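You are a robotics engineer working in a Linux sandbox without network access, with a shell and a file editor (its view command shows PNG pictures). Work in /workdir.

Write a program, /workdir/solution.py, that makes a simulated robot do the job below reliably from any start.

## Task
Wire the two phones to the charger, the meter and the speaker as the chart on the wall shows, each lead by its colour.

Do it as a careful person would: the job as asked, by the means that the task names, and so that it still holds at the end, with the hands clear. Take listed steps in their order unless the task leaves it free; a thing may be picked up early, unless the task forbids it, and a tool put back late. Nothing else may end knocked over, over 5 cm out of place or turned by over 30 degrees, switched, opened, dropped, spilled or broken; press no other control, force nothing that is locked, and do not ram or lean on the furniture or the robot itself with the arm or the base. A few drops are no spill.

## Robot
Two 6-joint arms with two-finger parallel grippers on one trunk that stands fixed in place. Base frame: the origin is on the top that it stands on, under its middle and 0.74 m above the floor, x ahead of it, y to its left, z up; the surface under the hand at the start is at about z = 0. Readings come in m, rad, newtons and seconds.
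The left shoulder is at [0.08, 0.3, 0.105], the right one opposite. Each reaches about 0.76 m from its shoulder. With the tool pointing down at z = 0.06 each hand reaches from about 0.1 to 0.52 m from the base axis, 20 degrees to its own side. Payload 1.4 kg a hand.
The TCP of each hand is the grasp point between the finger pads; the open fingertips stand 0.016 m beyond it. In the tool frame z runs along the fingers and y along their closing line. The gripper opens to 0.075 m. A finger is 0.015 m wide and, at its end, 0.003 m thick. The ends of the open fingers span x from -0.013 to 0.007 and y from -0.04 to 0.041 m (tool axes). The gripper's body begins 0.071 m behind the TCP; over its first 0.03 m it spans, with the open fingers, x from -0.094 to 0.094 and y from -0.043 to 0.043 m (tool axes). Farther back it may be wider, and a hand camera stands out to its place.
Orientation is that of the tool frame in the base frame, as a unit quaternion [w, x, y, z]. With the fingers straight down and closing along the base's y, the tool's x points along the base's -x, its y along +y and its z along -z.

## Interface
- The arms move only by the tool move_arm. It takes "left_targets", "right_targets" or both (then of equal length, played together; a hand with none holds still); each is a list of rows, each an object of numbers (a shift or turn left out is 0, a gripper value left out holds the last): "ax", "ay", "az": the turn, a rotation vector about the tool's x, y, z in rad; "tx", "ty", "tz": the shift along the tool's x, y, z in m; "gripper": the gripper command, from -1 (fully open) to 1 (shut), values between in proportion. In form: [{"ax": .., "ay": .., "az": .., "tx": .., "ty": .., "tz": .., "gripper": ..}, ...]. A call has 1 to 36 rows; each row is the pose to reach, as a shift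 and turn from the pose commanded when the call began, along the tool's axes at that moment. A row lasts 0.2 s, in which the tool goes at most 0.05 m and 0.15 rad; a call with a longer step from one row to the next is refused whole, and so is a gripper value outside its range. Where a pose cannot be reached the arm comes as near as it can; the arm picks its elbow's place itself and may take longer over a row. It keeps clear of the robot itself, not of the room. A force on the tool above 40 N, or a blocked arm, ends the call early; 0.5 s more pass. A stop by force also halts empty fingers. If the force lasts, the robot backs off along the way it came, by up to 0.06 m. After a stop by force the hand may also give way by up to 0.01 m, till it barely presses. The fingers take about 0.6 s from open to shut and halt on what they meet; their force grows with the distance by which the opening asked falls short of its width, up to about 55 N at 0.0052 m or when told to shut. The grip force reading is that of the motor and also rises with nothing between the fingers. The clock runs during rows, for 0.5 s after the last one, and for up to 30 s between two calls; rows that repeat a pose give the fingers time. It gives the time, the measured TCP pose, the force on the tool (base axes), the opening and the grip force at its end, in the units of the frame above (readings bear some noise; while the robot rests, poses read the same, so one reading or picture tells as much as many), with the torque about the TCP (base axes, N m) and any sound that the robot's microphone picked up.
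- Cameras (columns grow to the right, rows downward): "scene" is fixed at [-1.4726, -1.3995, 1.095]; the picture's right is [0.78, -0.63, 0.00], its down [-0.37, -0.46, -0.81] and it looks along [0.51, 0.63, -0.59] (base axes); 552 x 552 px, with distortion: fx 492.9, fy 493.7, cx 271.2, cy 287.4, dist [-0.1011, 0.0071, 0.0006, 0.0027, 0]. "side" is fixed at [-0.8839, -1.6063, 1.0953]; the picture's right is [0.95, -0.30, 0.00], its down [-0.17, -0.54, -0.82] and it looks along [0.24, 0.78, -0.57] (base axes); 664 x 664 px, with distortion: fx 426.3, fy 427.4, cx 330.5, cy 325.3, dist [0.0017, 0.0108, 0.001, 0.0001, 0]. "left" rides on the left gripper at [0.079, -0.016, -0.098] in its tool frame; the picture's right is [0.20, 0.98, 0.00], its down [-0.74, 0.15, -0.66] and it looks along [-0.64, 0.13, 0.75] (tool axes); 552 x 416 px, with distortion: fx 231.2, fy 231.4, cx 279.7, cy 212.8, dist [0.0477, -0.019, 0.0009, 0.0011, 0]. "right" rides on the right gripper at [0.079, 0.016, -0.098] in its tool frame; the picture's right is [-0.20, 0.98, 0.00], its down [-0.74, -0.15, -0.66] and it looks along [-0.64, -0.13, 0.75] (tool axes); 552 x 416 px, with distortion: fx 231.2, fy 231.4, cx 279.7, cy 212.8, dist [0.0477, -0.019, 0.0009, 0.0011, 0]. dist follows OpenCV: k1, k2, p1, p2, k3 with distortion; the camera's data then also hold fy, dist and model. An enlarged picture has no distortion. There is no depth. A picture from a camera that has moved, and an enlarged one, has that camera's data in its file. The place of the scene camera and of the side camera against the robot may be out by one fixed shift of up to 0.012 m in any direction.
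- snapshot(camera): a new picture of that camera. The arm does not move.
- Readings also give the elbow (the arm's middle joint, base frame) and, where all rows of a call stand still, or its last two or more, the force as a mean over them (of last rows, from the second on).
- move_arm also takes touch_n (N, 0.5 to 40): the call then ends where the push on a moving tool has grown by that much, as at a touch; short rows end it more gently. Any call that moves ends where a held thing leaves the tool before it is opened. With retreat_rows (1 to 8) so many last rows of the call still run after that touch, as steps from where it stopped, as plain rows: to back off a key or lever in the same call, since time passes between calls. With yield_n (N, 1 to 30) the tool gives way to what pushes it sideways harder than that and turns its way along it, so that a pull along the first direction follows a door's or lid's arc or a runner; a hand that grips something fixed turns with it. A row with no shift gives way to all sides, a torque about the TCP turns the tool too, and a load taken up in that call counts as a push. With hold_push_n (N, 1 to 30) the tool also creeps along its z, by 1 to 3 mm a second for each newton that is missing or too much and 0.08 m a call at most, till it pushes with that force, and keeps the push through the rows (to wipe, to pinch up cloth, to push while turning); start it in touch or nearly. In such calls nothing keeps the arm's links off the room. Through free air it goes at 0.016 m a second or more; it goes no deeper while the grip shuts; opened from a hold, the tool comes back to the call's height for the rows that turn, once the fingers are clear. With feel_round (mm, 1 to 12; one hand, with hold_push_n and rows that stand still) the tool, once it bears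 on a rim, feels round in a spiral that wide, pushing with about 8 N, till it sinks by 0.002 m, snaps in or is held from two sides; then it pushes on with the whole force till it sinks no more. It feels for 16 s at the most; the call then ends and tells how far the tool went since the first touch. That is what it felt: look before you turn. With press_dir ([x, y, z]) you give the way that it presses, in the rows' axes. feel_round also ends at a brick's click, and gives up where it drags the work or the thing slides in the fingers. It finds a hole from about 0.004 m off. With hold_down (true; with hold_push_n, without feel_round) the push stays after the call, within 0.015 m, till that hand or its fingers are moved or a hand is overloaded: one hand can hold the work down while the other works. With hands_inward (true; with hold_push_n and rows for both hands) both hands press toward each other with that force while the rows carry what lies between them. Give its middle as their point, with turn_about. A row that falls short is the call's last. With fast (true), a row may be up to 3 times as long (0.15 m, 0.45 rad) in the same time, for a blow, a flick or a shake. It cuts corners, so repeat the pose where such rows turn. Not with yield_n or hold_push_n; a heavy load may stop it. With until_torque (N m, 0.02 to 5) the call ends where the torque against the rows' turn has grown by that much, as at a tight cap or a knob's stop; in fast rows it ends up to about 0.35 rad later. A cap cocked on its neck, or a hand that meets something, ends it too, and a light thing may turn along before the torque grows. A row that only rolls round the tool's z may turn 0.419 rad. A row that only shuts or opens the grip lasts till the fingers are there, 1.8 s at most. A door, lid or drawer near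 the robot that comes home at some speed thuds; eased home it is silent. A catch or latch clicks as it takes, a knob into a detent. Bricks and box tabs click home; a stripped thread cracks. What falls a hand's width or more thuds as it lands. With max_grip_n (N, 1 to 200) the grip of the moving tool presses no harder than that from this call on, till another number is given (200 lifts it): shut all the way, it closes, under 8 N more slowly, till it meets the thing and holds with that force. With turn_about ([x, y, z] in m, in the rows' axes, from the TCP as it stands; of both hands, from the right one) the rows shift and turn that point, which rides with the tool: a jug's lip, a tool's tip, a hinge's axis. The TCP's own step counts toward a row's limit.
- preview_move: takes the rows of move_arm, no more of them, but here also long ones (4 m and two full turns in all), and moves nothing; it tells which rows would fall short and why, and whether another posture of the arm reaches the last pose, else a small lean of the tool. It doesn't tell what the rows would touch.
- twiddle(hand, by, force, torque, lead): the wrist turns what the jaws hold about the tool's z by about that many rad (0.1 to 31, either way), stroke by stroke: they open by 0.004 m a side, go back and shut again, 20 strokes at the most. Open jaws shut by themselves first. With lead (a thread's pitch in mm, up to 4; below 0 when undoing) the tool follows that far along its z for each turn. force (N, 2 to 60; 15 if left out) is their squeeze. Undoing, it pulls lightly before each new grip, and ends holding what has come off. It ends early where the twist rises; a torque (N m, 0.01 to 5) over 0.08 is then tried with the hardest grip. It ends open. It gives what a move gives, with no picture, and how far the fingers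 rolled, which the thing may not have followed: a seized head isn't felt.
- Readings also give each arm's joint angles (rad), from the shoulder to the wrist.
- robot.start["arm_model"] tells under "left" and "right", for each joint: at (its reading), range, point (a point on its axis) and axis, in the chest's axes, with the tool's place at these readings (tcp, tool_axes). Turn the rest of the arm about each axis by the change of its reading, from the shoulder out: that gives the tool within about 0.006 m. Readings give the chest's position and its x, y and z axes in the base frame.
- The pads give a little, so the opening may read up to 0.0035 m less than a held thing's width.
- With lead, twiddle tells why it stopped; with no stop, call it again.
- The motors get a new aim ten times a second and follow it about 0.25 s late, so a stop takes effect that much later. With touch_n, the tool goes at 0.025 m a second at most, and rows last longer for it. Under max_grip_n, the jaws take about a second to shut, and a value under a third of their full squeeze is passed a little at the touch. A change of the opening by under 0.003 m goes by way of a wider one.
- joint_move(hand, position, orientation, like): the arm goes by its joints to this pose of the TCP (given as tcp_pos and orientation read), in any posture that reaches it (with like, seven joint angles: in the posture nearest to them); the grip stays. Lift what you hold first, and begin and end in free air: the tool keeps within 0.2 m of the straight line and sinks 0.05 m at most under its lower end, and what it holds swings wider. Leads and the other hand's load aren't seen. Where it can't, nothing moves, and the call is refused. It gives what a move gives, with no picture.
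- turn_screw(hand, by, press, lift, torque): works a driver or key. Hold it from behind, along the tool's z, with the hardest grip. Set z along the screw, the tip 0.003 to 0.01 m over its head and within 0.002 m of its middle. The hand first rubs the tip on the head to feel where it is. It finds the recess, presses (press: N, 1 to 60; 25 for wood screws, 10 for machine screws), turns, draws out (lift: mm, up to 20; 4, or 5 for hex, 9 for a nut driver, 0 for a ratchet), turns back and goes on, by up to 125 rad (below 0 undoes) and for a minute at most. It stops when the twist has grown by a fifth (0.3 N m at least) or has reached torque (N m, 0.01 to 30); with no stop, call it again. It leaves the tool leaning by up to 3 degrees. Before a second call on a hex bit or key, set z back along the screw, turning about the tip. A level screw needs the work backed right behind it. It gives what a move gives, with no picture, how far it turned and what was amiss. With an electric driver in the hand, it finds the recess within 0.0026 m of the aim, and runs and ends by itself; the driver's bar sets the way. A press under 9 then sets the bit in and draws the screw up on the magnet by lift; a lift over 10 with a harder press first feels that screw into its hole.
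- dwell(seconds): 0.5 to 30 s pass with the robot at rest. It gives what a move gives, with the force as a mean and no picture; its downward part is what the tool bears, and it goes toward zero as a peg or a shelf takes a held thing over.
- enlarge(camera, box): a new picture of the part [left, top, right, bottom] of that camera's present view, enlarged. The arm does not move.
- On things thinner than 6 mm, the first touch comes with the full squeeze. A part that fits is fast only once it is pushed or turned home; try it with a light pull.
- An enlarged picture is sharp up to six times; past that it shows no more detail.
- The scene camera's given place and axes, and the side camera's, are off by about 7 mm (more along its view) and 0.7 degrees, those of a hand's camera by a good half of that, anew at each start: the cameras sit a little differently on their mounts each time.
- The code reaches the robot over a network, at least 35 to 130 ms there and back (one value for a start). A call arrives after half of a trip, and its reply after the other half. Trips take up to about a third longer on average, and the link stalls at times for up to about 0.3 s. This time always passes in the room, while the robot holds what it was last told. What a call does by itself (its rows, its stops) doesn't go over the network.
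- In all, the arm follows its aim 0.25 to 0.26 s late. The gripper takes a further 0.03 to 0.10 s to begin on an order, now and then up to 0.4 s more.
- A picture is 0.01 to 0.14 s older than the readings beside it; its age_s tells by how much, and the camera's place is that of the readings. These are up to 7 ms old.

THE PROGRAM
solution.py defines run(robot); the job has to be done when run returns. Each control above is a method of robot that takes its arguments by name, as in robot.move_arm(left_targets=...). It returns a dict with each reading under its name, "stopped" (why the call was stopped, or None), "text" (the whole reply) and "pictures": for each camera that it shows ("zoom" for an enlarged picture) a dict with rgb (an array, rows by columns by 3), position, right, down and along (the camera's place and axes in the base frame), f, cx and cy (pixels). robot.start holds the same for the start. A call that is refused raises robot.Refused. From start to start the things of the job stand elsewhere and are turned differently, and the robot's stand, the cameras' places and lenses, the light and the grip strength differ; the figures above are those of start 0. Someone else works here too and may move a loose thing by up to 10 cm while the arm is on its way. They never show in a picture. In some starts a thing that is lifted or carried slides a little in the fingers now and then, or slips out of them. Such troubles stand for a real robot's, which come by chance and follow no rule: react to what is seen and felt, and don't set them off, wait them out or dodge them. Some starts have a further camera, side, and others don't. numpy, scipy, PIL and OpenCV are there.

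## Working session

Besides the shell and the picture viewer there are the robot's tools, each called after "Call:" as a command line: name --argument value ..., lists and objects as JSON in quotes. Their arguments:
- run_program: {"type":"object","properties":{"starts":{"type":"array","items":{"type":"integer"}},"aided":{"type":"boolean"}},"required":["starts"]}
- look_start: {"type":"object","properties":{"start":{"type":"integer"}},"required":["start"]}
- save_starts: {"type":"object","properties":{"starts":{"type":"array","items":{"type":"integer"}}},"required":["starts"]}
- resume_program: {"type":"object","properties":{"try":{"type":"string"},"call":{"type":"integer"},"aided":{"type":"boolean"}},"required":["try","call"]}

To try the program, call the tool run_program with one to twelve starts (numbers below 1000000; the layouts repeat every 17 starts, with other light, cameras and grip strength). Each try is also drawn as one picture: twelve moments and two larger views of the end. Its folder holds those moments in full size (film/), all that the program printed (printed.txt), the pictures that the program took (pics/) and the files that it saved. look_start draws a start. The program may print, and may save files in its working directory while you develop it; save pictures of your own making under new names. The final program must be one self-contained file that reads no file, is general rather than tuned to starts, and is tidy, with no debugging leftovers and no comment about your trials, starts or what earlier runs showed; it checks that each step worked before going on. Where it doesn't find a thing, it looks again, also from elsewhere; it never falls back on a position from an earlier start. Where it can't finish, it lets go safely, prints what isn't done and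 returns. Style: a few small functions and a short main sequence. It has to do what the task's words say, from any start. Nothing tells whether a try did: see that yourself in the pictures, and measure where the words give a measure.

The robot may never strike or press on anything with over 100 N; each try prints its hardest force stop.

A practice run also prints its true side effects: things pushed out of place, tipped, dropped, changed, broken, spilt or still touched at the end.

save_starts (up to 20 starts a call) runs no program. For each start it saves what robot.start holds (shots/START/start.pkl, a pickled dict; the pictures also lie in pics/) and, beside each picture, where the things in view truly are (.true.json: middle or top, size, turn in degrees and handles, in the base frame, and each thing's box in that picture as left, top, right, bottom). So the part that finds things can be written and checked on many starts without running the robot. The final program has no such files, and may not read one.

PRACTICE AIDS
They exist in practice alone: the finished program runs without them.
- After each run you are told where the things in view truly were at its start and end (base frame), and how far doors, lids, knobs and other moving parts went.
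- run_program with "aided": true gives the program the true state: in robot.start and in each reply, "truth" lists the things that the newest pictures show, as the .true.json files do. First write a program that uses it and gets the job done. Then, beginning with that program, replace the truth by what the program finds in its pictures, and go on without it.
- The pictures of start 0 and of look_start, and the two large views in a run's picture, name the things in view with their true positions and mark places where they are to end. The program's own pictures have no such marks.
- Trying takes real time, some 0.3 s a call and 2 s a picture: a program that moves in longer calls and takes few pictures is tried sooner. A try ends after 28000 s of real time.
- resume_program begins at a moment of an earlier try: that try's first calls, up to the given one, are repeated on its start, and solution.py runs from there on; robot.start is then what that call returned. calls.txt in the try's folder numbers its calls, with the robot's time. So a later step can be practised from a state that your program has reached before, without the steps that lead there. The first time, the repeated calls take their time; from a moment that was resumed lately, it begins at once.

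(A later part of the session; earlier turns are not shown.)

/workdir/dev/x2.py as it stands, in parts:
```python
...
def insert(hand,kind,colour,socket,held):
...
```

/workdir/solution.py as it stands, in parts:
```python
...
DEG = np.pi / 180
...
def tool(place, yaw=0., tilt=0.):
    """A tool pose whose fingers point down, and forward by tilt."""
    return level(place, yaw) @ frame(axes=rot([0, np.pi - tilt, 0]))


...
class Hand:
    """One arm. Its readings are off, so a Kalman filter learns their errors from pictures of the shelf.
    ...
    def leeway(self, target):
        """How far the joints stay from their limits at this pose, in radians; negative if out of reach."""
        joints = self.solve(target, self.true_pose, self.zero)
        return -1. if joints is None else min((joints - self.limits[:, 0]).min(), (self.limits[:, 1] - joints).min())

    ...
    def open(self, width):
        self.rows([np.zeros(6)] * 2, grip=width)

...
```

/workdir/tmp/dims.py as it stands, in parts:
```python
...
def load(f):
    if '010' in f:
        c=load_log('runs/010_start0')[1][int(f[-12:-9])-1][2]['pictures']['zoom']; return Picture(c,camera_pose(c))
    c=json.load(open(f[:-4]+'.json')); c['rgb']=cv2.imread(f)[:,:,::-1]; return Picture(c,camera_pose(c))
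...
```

View /workdir/tmp/m0.png

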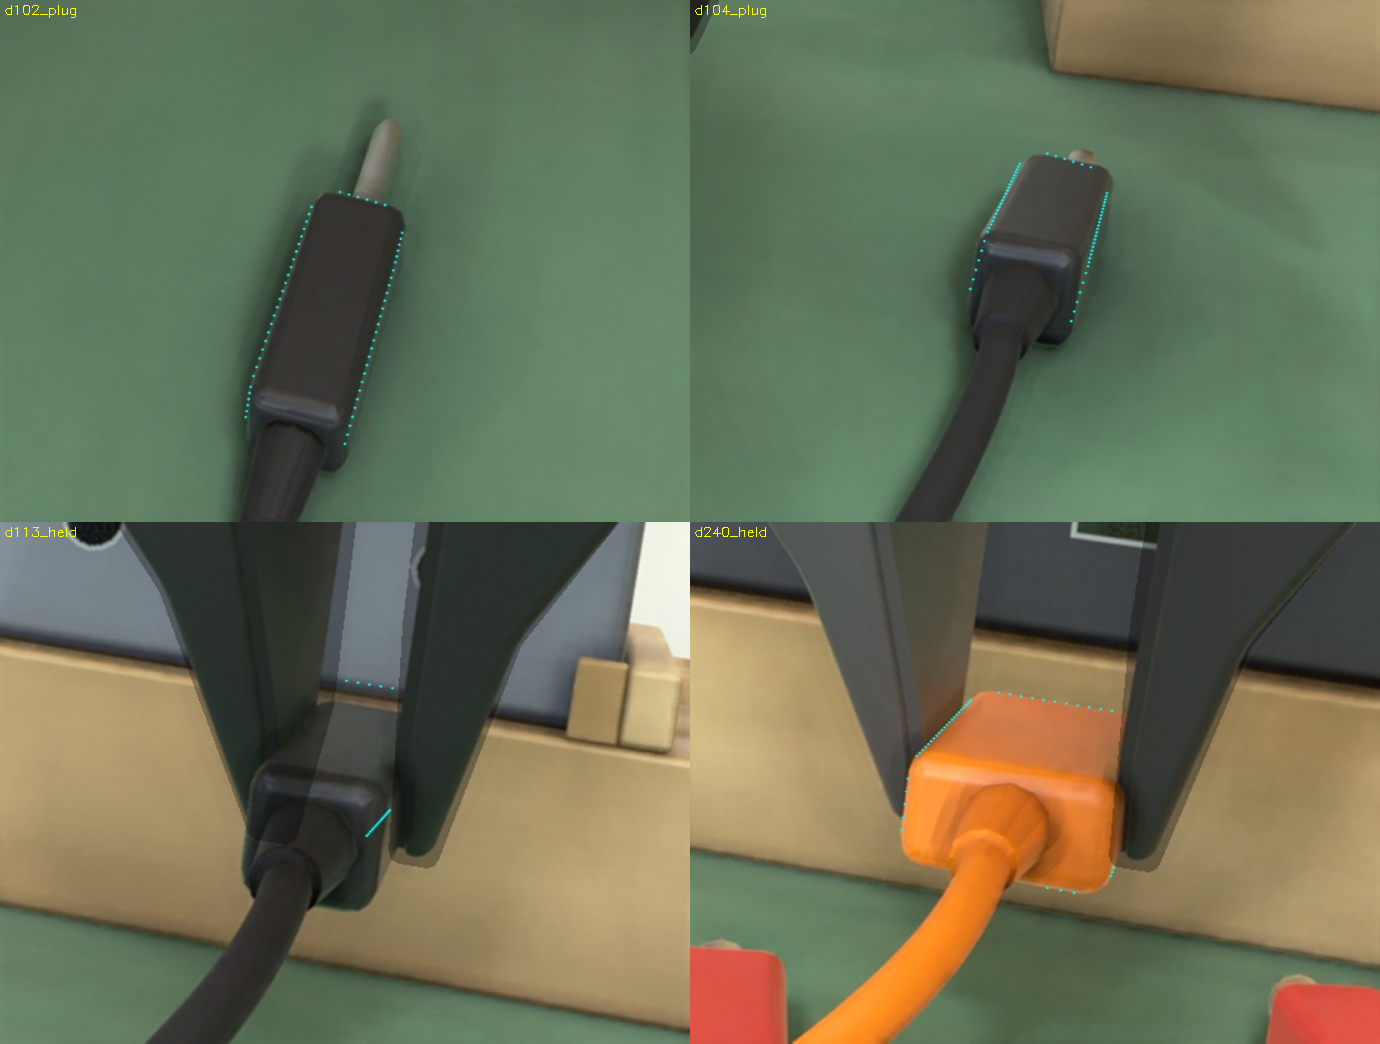

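```bash
cd /workdir && cat > tmp/reach.py <<'EOF'
import sys; sys.path.insert(0,'.')
from solution import *
import pickle,json,glob
class Rb: start=pickle.load(open('shots/0/start.pkl','rb'))
H=Hand(Rb,'left'); H.errors[:]=0
ys=np.arange(.45,-.36,-.05)
for tilt,z,yaws in ((40,.05,(0,)),(40,.015,(0,45,90,-45,-90)),(15,.07,(0,)),(10,.15,(0,-30))):
  for yaw in yaws:
    print('tilt',tilt,'z',z,'yaw',yaw); print('     '+''.join('%5.2f '%y for y in ys))
    for x in ((.39,.44) if z==.05 else (.15,.25,.32,.39)):
        print(x,''.join('%5.1f '%v if v>-.9 else '   -  ' for v in [H.leeway(tool((x,y,z),yaw*DEG,tilt*DEG)) for y in ys]))
for s in range(17):
    T={}
    for f in glob.glob(f'shots/{s}/pics/*.true.json'):
        for t in json.load(open(f))['things']: T[t['name'],tuple(t['centre'])]=t
    sp=[t for t in T.values() if t['name']=='test speaker']; me=[t for t in T.values() if t['name']=='charge meter']
    x0,y0=(sp[0]['centre'][0]-.035,sp[0]['centre'][1]-.175) if sp else (me[0]['centre'][0]-.03,me[0]['centre'][1]+.166)
    print(s,'%.3f %.2f'%(x0,y0),' | '.join(c[:3]+' '+' '.join('%d,%d,%d'%((t['centre'][0]-x0)*100,(t['centre'][1]-y0)*100,t['yaw']+90) for t in T.values() if t['name']==c+' plug') for c in('black','orange','red','purple','blue')))
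EOF
python3 tmp/reach.py
```

```text
tilt 40 z 0.05 yaw 0
      0.45  0.40  0.35  0.30  0.25  0.20  0.15  0.10  0.05  0.00 -0.05 -0.10 -0.15 -0.20 -0.25 -0.30 -0.35 
0.39   0.8   0.7   0.7   0.7   0.7   0.7   0.8   1.0   1.1   1.0   0.9   0.8   0.5    -     -     -     -  
0.44   1.0   0.9   0.9   0.8   0.9   0.9   1.0   1.1   1.1   1.0   0.9   0.7    -     -     -     -     -  
tilt 40 z 0.015 yaw 0
      0.45  0.40  0.35  0.30  0.25  0.20  0.15  0.10  0.05  0.00 -0.05 -0.10 -0.15 -0.20 -0.25 -0.30 -0.35 
0.15   0.4   0.3   0.2  -0.1   0.2   0.3   0.4   0.6   0.6   0.6   0.6   0.5   0.4   0.2    -     -     -  
0.25   0.4   0.3   0.2   0.2   0.2   0.3   0.4   0.6   0.8   0.9   0.9   0.8   0.6   0.4    -     -     -  
0.32   0.6   0.4   0.4   0.3   0.4   0.4   0.6   0.7   0.9   1.0   0.9   0.9   0.7   0.4    -     -     -  
0.39   0.8   0.7   0.6   0.6   0.6   0.7   0.8   0.9   1.0   1.0   1.0   0.9   0.7    -     -     -     -  
tilt 40 z 0.015 yaw 45
      0.45  0.40  0.35  0.30  0.25  0.20  0.15  0.10  0.05  0.00 -0.05 -0.10 -0.15 -0.20 -0.25 -0.30 -0.35 
0.15   0.2   0.1   0.2   0.2  -0.0  -0.2  -0.2  -0.3  -0.3  -0.3  -0.3  -0.3    -     -     -     -     -  
0.25   0.3   0.3   0.3   0.3   0.5   0.4   0.2   0.1   0.0  -0.0  -0.1  -0.2    -     -     -     -     -  
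0.32   0.5   0.5   0.5   0.5   0.6   0.7   0.5   0.4   0.3   0.2   0.1    -     -     -     -     -     -  
0.39   0.7   0.7   0.7   0.8   0.8   0.9   0.7   0.6   0.4   0.3   0.0    -     -     -     -     -     -  
tilt 40 z 0.015 yaw 90
      0.45  0.40  0.35  0.30  0.25  0.20  0.15  0.10  0.05  0.00 -0.05 -0.10 -0.15 -0.20 -0.25 -0.30 -0.35 
0.15   0.2   0.3   0.2  -0.3  -0.6  -0.7  -0.8  -0.8  -0.9  -0.9    -     -     -     -     -     -     -  
0.25   0.5   0.5   0.3   0.0  -0.2  -0.4  -0.5  -0.6  -0.7  -0.7  -0.8    -     -     -     -     -     -  
0.32   0.8   0.6   0.4   0.1  -0.1  -0.2  -0.4  -0.5  -0.5  -0.6    -     -     -     -     -     -     -  
0.39   0.8   0.6   0.4   0.2   0.0  -0.1  -0.2  -0.3  -0.4    -     -     -     -     -     -     -     -  
tilt 40 z 0.015 yaw -45
      0.45  0.40  0.35  0.30  0.25  0.20  0.15  0.10  0.05  0.00 -0.05 -0.10 -0.15 -0.20 -0.25 -0.30 -0.35 
0.15  -0.2  -0.2  -0.0   0.2   0.2   0.1   0.2   0.3   0.4   0.6   0.8   1.0   1.1   1.1   1.0   0.6    -  
0.25   0.3   0.4   0.5   0.3   0.3   0.3   0.3   0.4   0.5   0.7   0.9   1.1   1.3   1.2   1.0    -     -  
0.32   0.5   0.7   0.6   0.5   0.5   0.5   0.5   0.6   0.7   0.8   1.0   1.2   1.3   1.1   0.8    -     -  
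0.39   0.7   0.9   0.8   0.8   0.7   0.7   0.7   0.8   0.9   1.1   1.2   1.3   1.2   1.0    -     -     -  
tilt 40 z 0.015 yaw -90
      0.45  0.40  0.35  0.30  0.25  0.20  0.15  0.10  0.05  0.00 -0.05 -0.10 -0.15 -0.20 -0.25 -0.30 -0.35 
0.15  -0.8  -0.7  -0.6  -0.3   0.2   0.3   0.2   0.3   0.4   0.5   0.7   0.9   1.1   1.3   1.2   0.9    -  
0.25  -0.5  -0.4  -0.2   0.0   0.3   0.5   0.5   0.6   0.6   0.8   0.9   1.1   1.2   1.2   1.1   0.5    -  
0.32  -0.4  -0.2  -0.1   0.1   0.4   0.6   0.8   0.8   0.9   1.0   1.1   1.1   1.2   1.1   0.8    -     -  
0.39  -0.2  -0.1   0.0   0.2   0.4   0.6   0.8   0.9   0.9   1.0   1.0   1.0   1.0   0.8    -     -     -  
tilt 15 z 0.07 yaw 0
      0.45  0.40  0.35  0.30  0.25  0.20  0.15  0.10  0.05  0.00 -0.05 -0.10 -0.15 -0.20 -0.25 -0.30 -0.35 
0.15   0.5   0.4   0.4   0.3   0.4   0.4   0.5   0.5   0.5   0.5   0.4   0.3   0.2    -     -     -     -  
0.25   0.6   0.6   0.6   0.6   0.6   0.6   0.6   0.6   0.6   0.5   0.4   0.3   0.1    -     -     -     -  
0.32   0.7   0.7   0.7   0.7   0.7   0.7   0.7   0.6   0.6   0.5   0.4   0.2    -     -     -     -     -  
0.39   0.6   0.7   0.7   0.7   0.7   0.7   0.6   0.6   0.5   0.4   0.2    -     -     -     -     -     -  
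tilt 10 z 0.15 yaw 0
      0.45  0.40  0.35  0.30  0.25  0.20  0.15  0.10  0.05  0.00 -0.05 -0.10 -0.15 -0.20 -0.25 -0.30 -0.35 
0.15   0.1   0.1   0.1   0.0   0.1   0.1   0.1   0.2   0.2   0.1   0.1  -0.0    -     -     -     -     -  
0.25   0.2   0.2   0.2   0.2   0.2   0.2   0.2   0.2   0.2   0.1   0.0  -0.2    -     -     -     -     -  
0.32   0.3   0.3   0.3   0.3   0.3   0.3   0.3   0.2   0.2   0.1  -0.1    -     -     -     -     -     -  
0.39   0.2   0.2   0.2   0.3   0.2   0.2   0.2   0.1   0.0  -0.2    -     -     -     -     -     -     -  
tilt 10 z 0.15 yaw -30
      0.45  0.40  0.35  0.30  0.25  0.20  0.15  0.10  0.05  0.00 -0.05 -0.10 -0.15 -0.20 -0.25 -0.30 -0.35 
0.15   0.0   0.0  -0.0   0.0   0.1   0.1   0.2   0.2   0.2   0.2   0.2   0.0    -     -     -     -     -  
0.25   0.2   0.2   0.2   0.2   0.2   0.3   0.3   0.3   0.3   0.2   0.1  -0.1    -     -     -     -     -  
0.32   0.2   0.2   0.2   0.3   0.3   0.3   0.3   0.3   0.2   0.1  -0.1    -     -     -     -     -     -  
0.39   0.1   0.2   0.2   0.2   0.2   0.2   0.2   0.2   0.1  -0.2    -     -     -     -     -     -     -  
0 0.464 0.00 bla -7,23,-12 -8,17,-12 | ora -11,9,20 | red -5,-7,18 | pur  | blu -8,-25,-11 -9,-30,-11
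1 0.464 0.10 bla -17,19,-11 -18,14,-11 | ora -10,11,20 -8,6,20 | red -10,0,-11 -11,-5,-11 | pur -10,-13,-21 -12,-18,-21 | blu -12,-27,18 -10,-32,18
2 0.464 0.15 bla -5,21,-26 -8,16,-26 | ora -5,9,6 -5,3,6 | red -11,-2,-13 -12,-8,-13 | pur  | blu 
3 0.464 0.05 bla -9,17,23 -7,12,23 | ora -14,8,-13 -15,3,-13 | red -7,1,4 -6,-3,4 | pur -7,-12,-3 -7,-17,-3 | blu -16,-21,24 -14,-26,24
4 0.464 0.05 bla -18,19,9 -17,14,9 | ora -8,11,16 -7,6,16 | red  | pur -8,-11,6 -8,-17,6 | blu -16,-15,-4 -16,-21,-4Traceback (most recent call last):
  File "/workdir/tmp/reach.py", line 17, in <module>
    x0,y0=(sp[0]['centre'][0]-.035,sp[0]['centre'][1]-.175) if sp else (me[0]['centre'][0]-.03,me[0]['centre'][1]+.166)
                                                                        ~~^^^
IndexError: list index out of range
```

View /workdir/runs/012_start0/film.png

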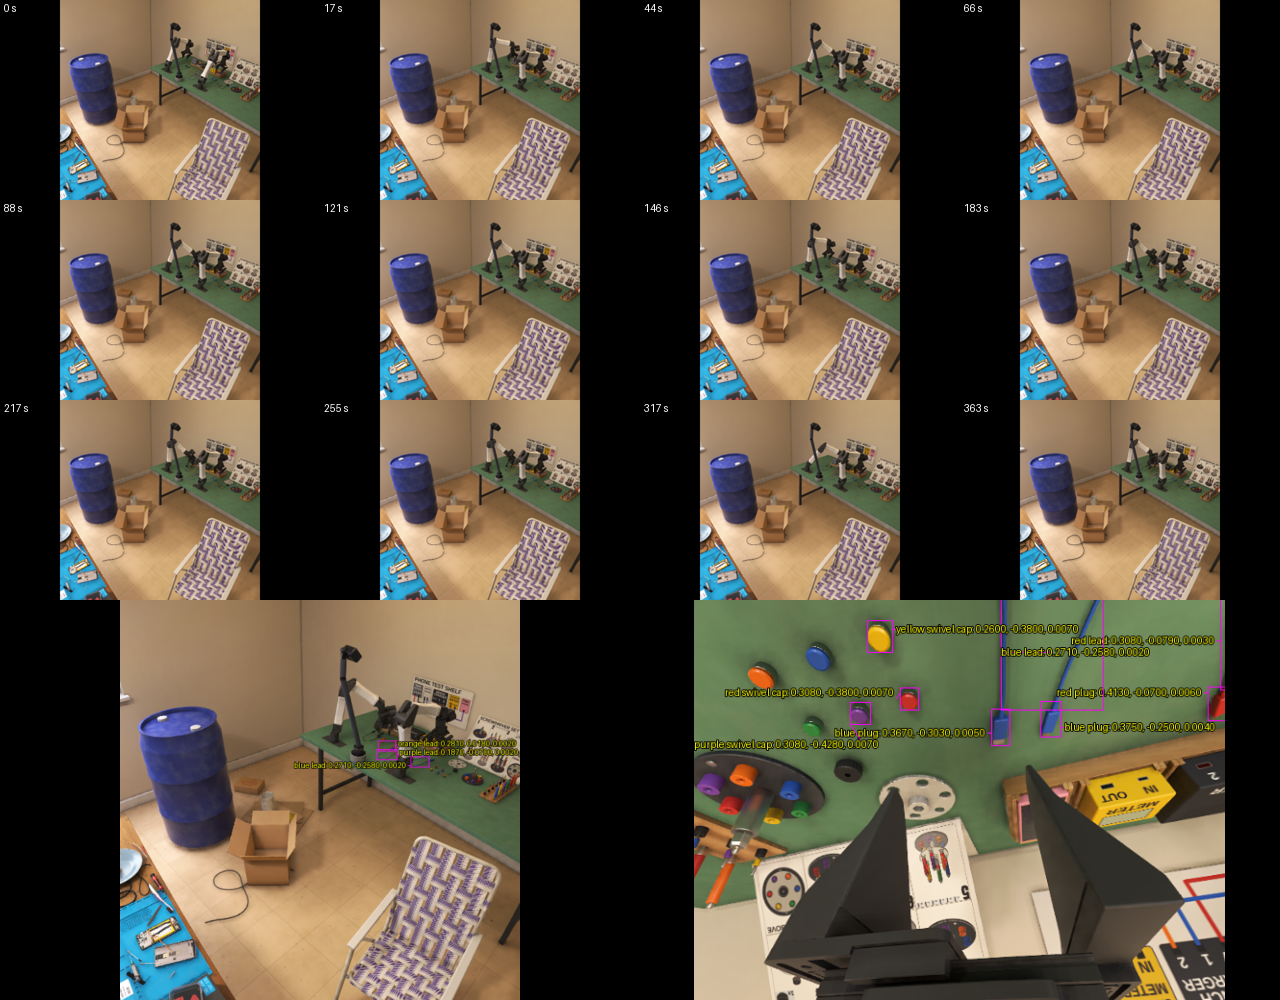

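```bash
cd /workdir && ls dev tmp runs && cat dev/a_geom.py dev/b_vision.py
```

```text
dev:
a_geom.py
b_vision.py
base.py
c_things.py
d_hand.py
e1.py
e2.py
e3.py
e4.py
e5.py
e_find.py
geo0.py
hook.py
mk.sh
t1.py
t2.py
t3.py
t4.py
t5.py
vis0.py
x1.py
x2.py
x3.py
x4.py

runs:
002_start0
003_start0
004_start0
005_start1
005_start10
005_start11
005_start12
005_start15
005_start2
005_start6
005_start7
006_start0
007_start0
007_start6
008_start0
009_start0
010_start0
011_start0
012_start0

tmp:
a.png
cmd.py
col.py
col2.py
col3.py
col4.py
crop.py
dims.py
g.pkl
kin.py
list.py
m0.png
m1.png
m2.png
mm.py
mont.py
pnp.py
poses.pkl
reach.py
side.py
"""Wire two phones, a charger, a meter and a speaker with five coloured leads, as the wall chart shows.

Poses are 4 x 4 matrices in metres. The world frame is the shelf's: x points into the devices, whose
faces lie at x = 0, and z = 0 is the table. A plug's frame sits in the middle of the front of its
body, with x along its metal tip, so that it equals the socket's frame once the plug is home.
"""
import cv2
import numpy as np
from numpy.linalg import inv, norm
from scipy.spatial.transform import Rotation

MM = 0.001
DEG = np.pi / 180
RNG = np.random.default_rng(0)


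class Trouble(Exception):
    """A step did not work."""


# ---------------------------------------------------------------- geometry

def rot(vector):
    return cv2.Rodrigues(np.array(vector, float))[0]


def frame(place=(0, 0, 0), axes=np.eye(3)):
    pose = np.eye(4)
    pose[:3, :3], pose[:3, 3] = axes, place
    return pose


def shift(x=0., y=0., z=0.):
    return frame((x, y, z))


def nudge(step):
    """The pose for a shift and a rotation vector."""
    return frame(step[:3], rot(step[3:]))


def gap(a, b):
    """The shift and rotation vector from pose a to pose b, in a's axes."""
    step = inv(a) @ b
    return np.r_[step[:3, 3], Rotation.from_matrix(step[:3, :3]).as_rotvec()]


def level(place, yaw=0.):
    return frame(place, rot([0, 0, yaw]))


def tool(place, yaw=0., tilt=0.):
    """A tool pose whose fingers point down, and forward by tilt."""
    return level(place, yaw) @ frame(axes=rot([0, np.pi - tilt, 0]))


def heading(pose):
    """The yaw of a plug or a tool, taken from its y axis."""
    return np.arctan2(-pose[0, 1], pose[1, 1])


def carry(pose, points):
    return np.asarray(points) @ np.swapaxes(pose[..., :3, :3], -1, -2) + (
        pose[:3, 3] if pose.ndim == 2 else pose[:, None, :3, 3])


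def unit(v):
    return v / (norm(v, axis=-1, keepdims=True) + 1e-12)


def dot(a, b):
    return (a * b).sum(-1)


def grid(*axes):
    return np.stack(np.meshgrid(*axes, indexing='ij'), -1).reshape(-1, len(axes))


# ---------------------------------------------------------------- pictures

# hue and its half width in degrees, least and most saturation, most brightness
TINTS = {'red': (3, 9, .5, 2, 2), 'orange': (22, 7, .58, 2, 2), 'yellow': (48, 9, .6, 2, 2),
         'wood': (37, 8, .28, .62, 2), 'green': (122, 30, .18, .48, 2), 'pink': (342, 18, .18, .48, 2),
         'purple': (275, 22, .3, 2, 2), 'blue': (223, 14, .38, 2, 2), 'black': (0, 200, -1, .21, .3),
         'grey': (0, 200, -1, .26, 2), 'any': (0, 200, -1, 2, 2)}
TINT = {name: i for i, name in enumerate(TINTS)}
TINT_TABLE = np.array(list(TINTS.values()), np.float32)
TABLE_COLOUR = np.float32([.285, .4, .295])  # pictures are balanced so that the green table has this colour


def likeness(hsv, tint):
    """How well colours match a tint, from 0 to 1."""
    hue, width, low, high, bright = np.moveaxis(TINT_TABLE[tint], -1, 0)
    off = np.abs((hsv[..., 0] - hue + 180) % 360 - 180)
    room = np.minimum(np.minimum(hsv[..., 1] - low, high - hsv[..., 1]), 2 * (bright - hsv[..., 2]))
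    return np.clip((width - off) / 6 + .5, 0, 1) * np.clip(room / .1 + .5, 0, 1)


def peek(image, pixels):
    """The image's values at these pixels; zero outside it."""
    flat = pixels.reshape(len(pixels), -1, 2).astype(np.float32)
    return cv2.remap(image, flat, None, cv2.INTER_LINEAR).reshape(pixels.shape[:-1] + image.shape[2:])


def balance(rgb, gains):
    """Gains that give the table its standard colour; the given ones if it is hardly in view."""
    some = cv2.blur(rgb.astype(np.float32), (5, 5))[::4, ::4]
    hsv = cv2.cvtColor(some, cv2.COLOR_RGB2HSV)
    table = some[(np.abs(hsv[..., 0] - 105) < 40) & (hsv[..., 1] > .22) & (hsv[..., 2] > .6 * hsv[..., 2].mean())]
    if gains is None:
        return TABLE_COLOUR / np.median(table, 0)
    if len(table) < .1 * hsv[..., 0].size:
        return gains
    return gains * TABLE_COLOUR[1] / (gains[1] * np.median(table[:, 1]))


class Picture:
    """An undistorted picture with its camera's pose; free is 0 where the gripper covers it."""

    def __init__(self, shot, pose, gains):
        self.rgb = cv2.GaussianBlur(shot['rgb'] * gains, (0, 0), .7)
        self.hsv = cv2.cvtColor(self.rgb, cv2.COLOR_RGB2HSV)
        self.f, self.centre, self.pose = shot['f'], np.array([shot['cx'], shot['cy']]), pose
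        self.free = np.ones(self.rgb.shape[:2], np.float32)

    def project(self, points):
        """Pixels of points given in the camera's frame."""
        return self.centre + self.f * points[..., :2] / np.maximum(points[..., 2:], MM)

    def pixels(self, points):
        return self.project(carry(inv(self.pose), points))

    def cover(self, points, margin):
        """Mark the hull of these points as covered."""
        hull = cv2.convexHull(np.rint(self.pixels(points)).astype(np.int32))
        cv2.fillConvexPoly(self.free, hull, 0)
        cv2.polylines(self.free, [hull], True, 0, max(1, int(2 * margin * self.f / .12)))

    def match(self, spots, poses, blur):
        """For each pose, how well spots (x, y, z, tint, weight) show their tints."""
        total = 0
        for tint in np.unique(spots[:, 3]):
            like = cv2.GaussianBlur((likeness(self.hsv, int(tint)) - .5) * self.free, (0, 0), blur)
            some = spots[spots[:, 3] == tint]
            total = total + peek(like, self.pixels(carry(poses, some[:, :3]))) @ some[:, 4]
        return 2 * total / np.abs(spots[:, 4]).sum()


def spots(tint, weight, xs, ys, zs):
    return grid(xs, ys, zs, [TINT[tint]], [weight])


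# ---------------------------------------------------------------- fitting shapes to pictures

EDGE = np.dtype([('at', float, 3), ('n1', float, 3), ('n2', float, 3), ('radius', float),
                 ('inside', int), ('outside', int), ('weight', float), ('hole', bool)])


def box_edges(low, high, radius, inside, outside='any', step=4 * MM, keep=lambda normal: True):
    """Samples along the rounded edges of a box, each with the normals of its two faces."""
    low, high, rows = np.add(low, radius), np.subtract(high, radius), []
    for axis, s1, s2 in grid(range(3), (-1, 1), (-1, 1)):
        n1, n2 = s1 * np.eye(3)[axis - 1], s2 * np.eye(3)[axis - 2]
        count = int(round((high - low)[axis] / step)) * keep(n1 + n2)
        for i in range(count):
            at = np.where(n1 + n2 > 0, high, low)
            at[axis] = low[axis] + (i + .5) / count * (high - low)[axis]
            rows.append((at, n1, n2, radius, TINT[inside], TINT[outside], 1, False))
    return np.array(rows, EDGE)


def patch_edges(corners, normal, inside, outside, count, hole=False):
    """Samples round a flat patch."""
    rows = []
    for a, b in zip(corners, np.roll(corners, -1, 0)):
        out = unit(np.cross(b - a, normal))
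        out *= np.sign(out @ (a - corners.mean(0)))
        for t in np.linspace(0, 1, count + 2)[1:-1]:
            rows.append((a + t * (b - a), normal, unit(.01 * out - normal), 0, TINT[inside], TINT[outside],
                         1 + hole, hole))
    return np.array(rows, EDGE)


class Shape:
    """Edge samples, and boxes (low and high corner) that can hide them."""

    def __init__(self, edges, solids):
        self.edges, self.solids = np.concatenate(edges), np.array(solids)

    def outline(self, picture, pose):
        """The samples that are seen, with their points and outward normals in the camera's frame."""
        view, edges = inv(picture.pose) @ pose, self.edges
        eye = inv(view)[:3, 3]
        sight = unit(edges['at'] - eye)
        out = unit(np.cross(np.cross(edges['n1'], edges['n2']), sight))
        out *= np.sign(dot(out, edges['n1'] + edges['n2']))[:, None]
        at = edges['at'] + edges['radius'][:, None] * out
        hits = (self.solids - (at + .5 * MM * out)[:, None, None]) / (eye - at + 1e-9)[:, None, None]
        hidden = (np.maximum(hits.min(2).max(2), .005) < np.minimum(hits.max(2).min(2), 1)).any(1)
        at = carry(view, at)
        seen = (dot(edges['n1'], sight) * dot(edges['n2'], sight) < 0) & ~hidden & (at[:, 2] > .03)
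        seen &= peek(picture.free, picture.project(at)) > .99
        return edges[seen], at[seen], out[seen] @ view[:3, :3].T


def find_edges(picture, edges, pixels, normals, reach):
    """Along each normal, the three likeliest edges: their distances in pixels and their strengths."""
    steps = np.arange(-reach - 3., reach + 4)
    line = pixels[:, None] + steps[:, None] * normals[:, None]
    side = 1.5 * normals[:, None, ::-1] * [1, -1]
    colour = sum(peek(picture.rgb, line + s * side) for s in (-1, 0, 1)) / 3
    hsv = cv2.cvtColor(colour, cv2.COLOR_RGB2HSV)
    inside, outside = likeness(hsv, edges['inside'][:, None]), likeness(hsv, edges['outside'][:, None])
    change = colour[:, 2:] - colour[:, :-2]
    slope = np.where(edges['hole'][:, None], np.maximum(change.sum(2), 0) / 1.7, norm(change, axis=2))
    telling = edges['inside'][:, None] < TINT['black']
    free = peek(picture.free, line) > .99
    gate = inside[:, :-6] * outside[:, 6:] * (1 - .9 * telling * inside[:, 6:]) * free[:, :-6] * free[:, 6:]
    peak = (slope[:, 2:-2] >= slope[:, 1:-3]) & (slope[:, 2:-2] >= slope[:, 3:-1])
    strength = np.sqrt(slope[:, 2:-2] * gate * peak / (colour[:, 3:-3].max(2) + .1))
    i, j = np.arange(len(edges))[:, None], np.argsort(-strength, 1)[:, :3]
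    before, at, after = (slope[i, j + k] for k in (1, 2, 3))
    distance = steps[3:-3][j] + np.clip(.5 * (before - after) / (before - 2 * at + after - 1e-9), -.5, .5)
    return distance, np.clip(strength[i, j] / .2 - .7, 0, 1.5)


def edge_equations(shape, picture, pose, reach):
    """Edges found near the shape's outline, and how each moves (in pixels) with a step of the pose."""
    edges, at, out = shape.outline(picture, pose)
    if len(edges) < 4:
        return None
    scale = picture.f / at[:, 2]
    distance, strength = find_edges(picture, edges, picture.project(at), unit(out[:, :2]),
                                    int(np.clip(reach * np.median(scale), 2, 50)))
    own = out @ (inv(picture.pose) @ pose)[:3, :3]
    rates = np.c_[own, np.cross(edges['at'], own)] * (scale / norm(out[:, :2], axis=1))[:, None]
    return distance, strength, rates, scale, .3 * edges['weight']


def fit(shape, pictures, prior, spread, reaches, start=None):
    """The shape's pose, its covariance and the share of its outline that lies on edges.

    spread is the covariance of the prior in the shape's axes; reaches are the search distances in mm.
    """
    pose, stiffness = prior if start is None else start, inv(spread)
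    for reach in np.multiply(reaches, MM):
        parts = [p for p in (edge_equations(shape, picture, pose, reach) for picture in pictures) if p]
        if not parts:
            return prior, spread, 0.
        distance, strength, rates, scale, weight = map(np.concatenate, zip(*parts))
        moved, loose = gap(prior, pose), rates / (reach * scale[:, None])
        steps = RNG.multivariate_normal(np.zeros(6), inv(stiffness + loose.T @ loose * 24 / len(rates)),
                                        48 if reach > MM else 1, method='cholesky')
        steps[0] = 0
        for share in (.4, .3, .2, .15, .1, .1, .07, .07):
            width = np.maximum(.6, reach * scale * share)[:, None]
            miss = distance - (steps @ rates.T)[..., None]
            pull = strength / (1 + (miss / width) ** 2 / 2) ** 2
            support = pull.sum(2) + .3
            pull *= weight[:, None] / width ** 2 / support[..., None]
            hessian = (rates.T * pull.sum(2)[:, None]) @ rates + stiffness
            slope = (pull * miss).sum(2) @ rates - (steps + moved) @ stiffness
            steps += np.linalg.solve(hessian, slope[..., None])[..., 0]
        best = np.argmax(np.log(support) @ weight - dot((steps + moved) @ stiffness, steps + moved) / 2)
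        pose = pose @ nudge(steps[best])
    close = np.abs(miss[best]) < np.maximum(1, .15 * MM * scale)[:, None]
    return pose, inv(hessian[best]), (close & (strength > 0)).any(1).mean()


def spread(shifts, turns, about=(0, 0, 0)):
    """The covariance of a pose that is unsure by shifts (mm) and by turns (degrees) about a point."""
    lever = np.eye(6)
    lever[:3, 3:] = np.cross(np.eye(3), about)
    return lever @ np.diag(np.r_[np.ones(3) * shifts * MM, np.ones(3) * turns * DEG] ** 2) @ lever.T
```

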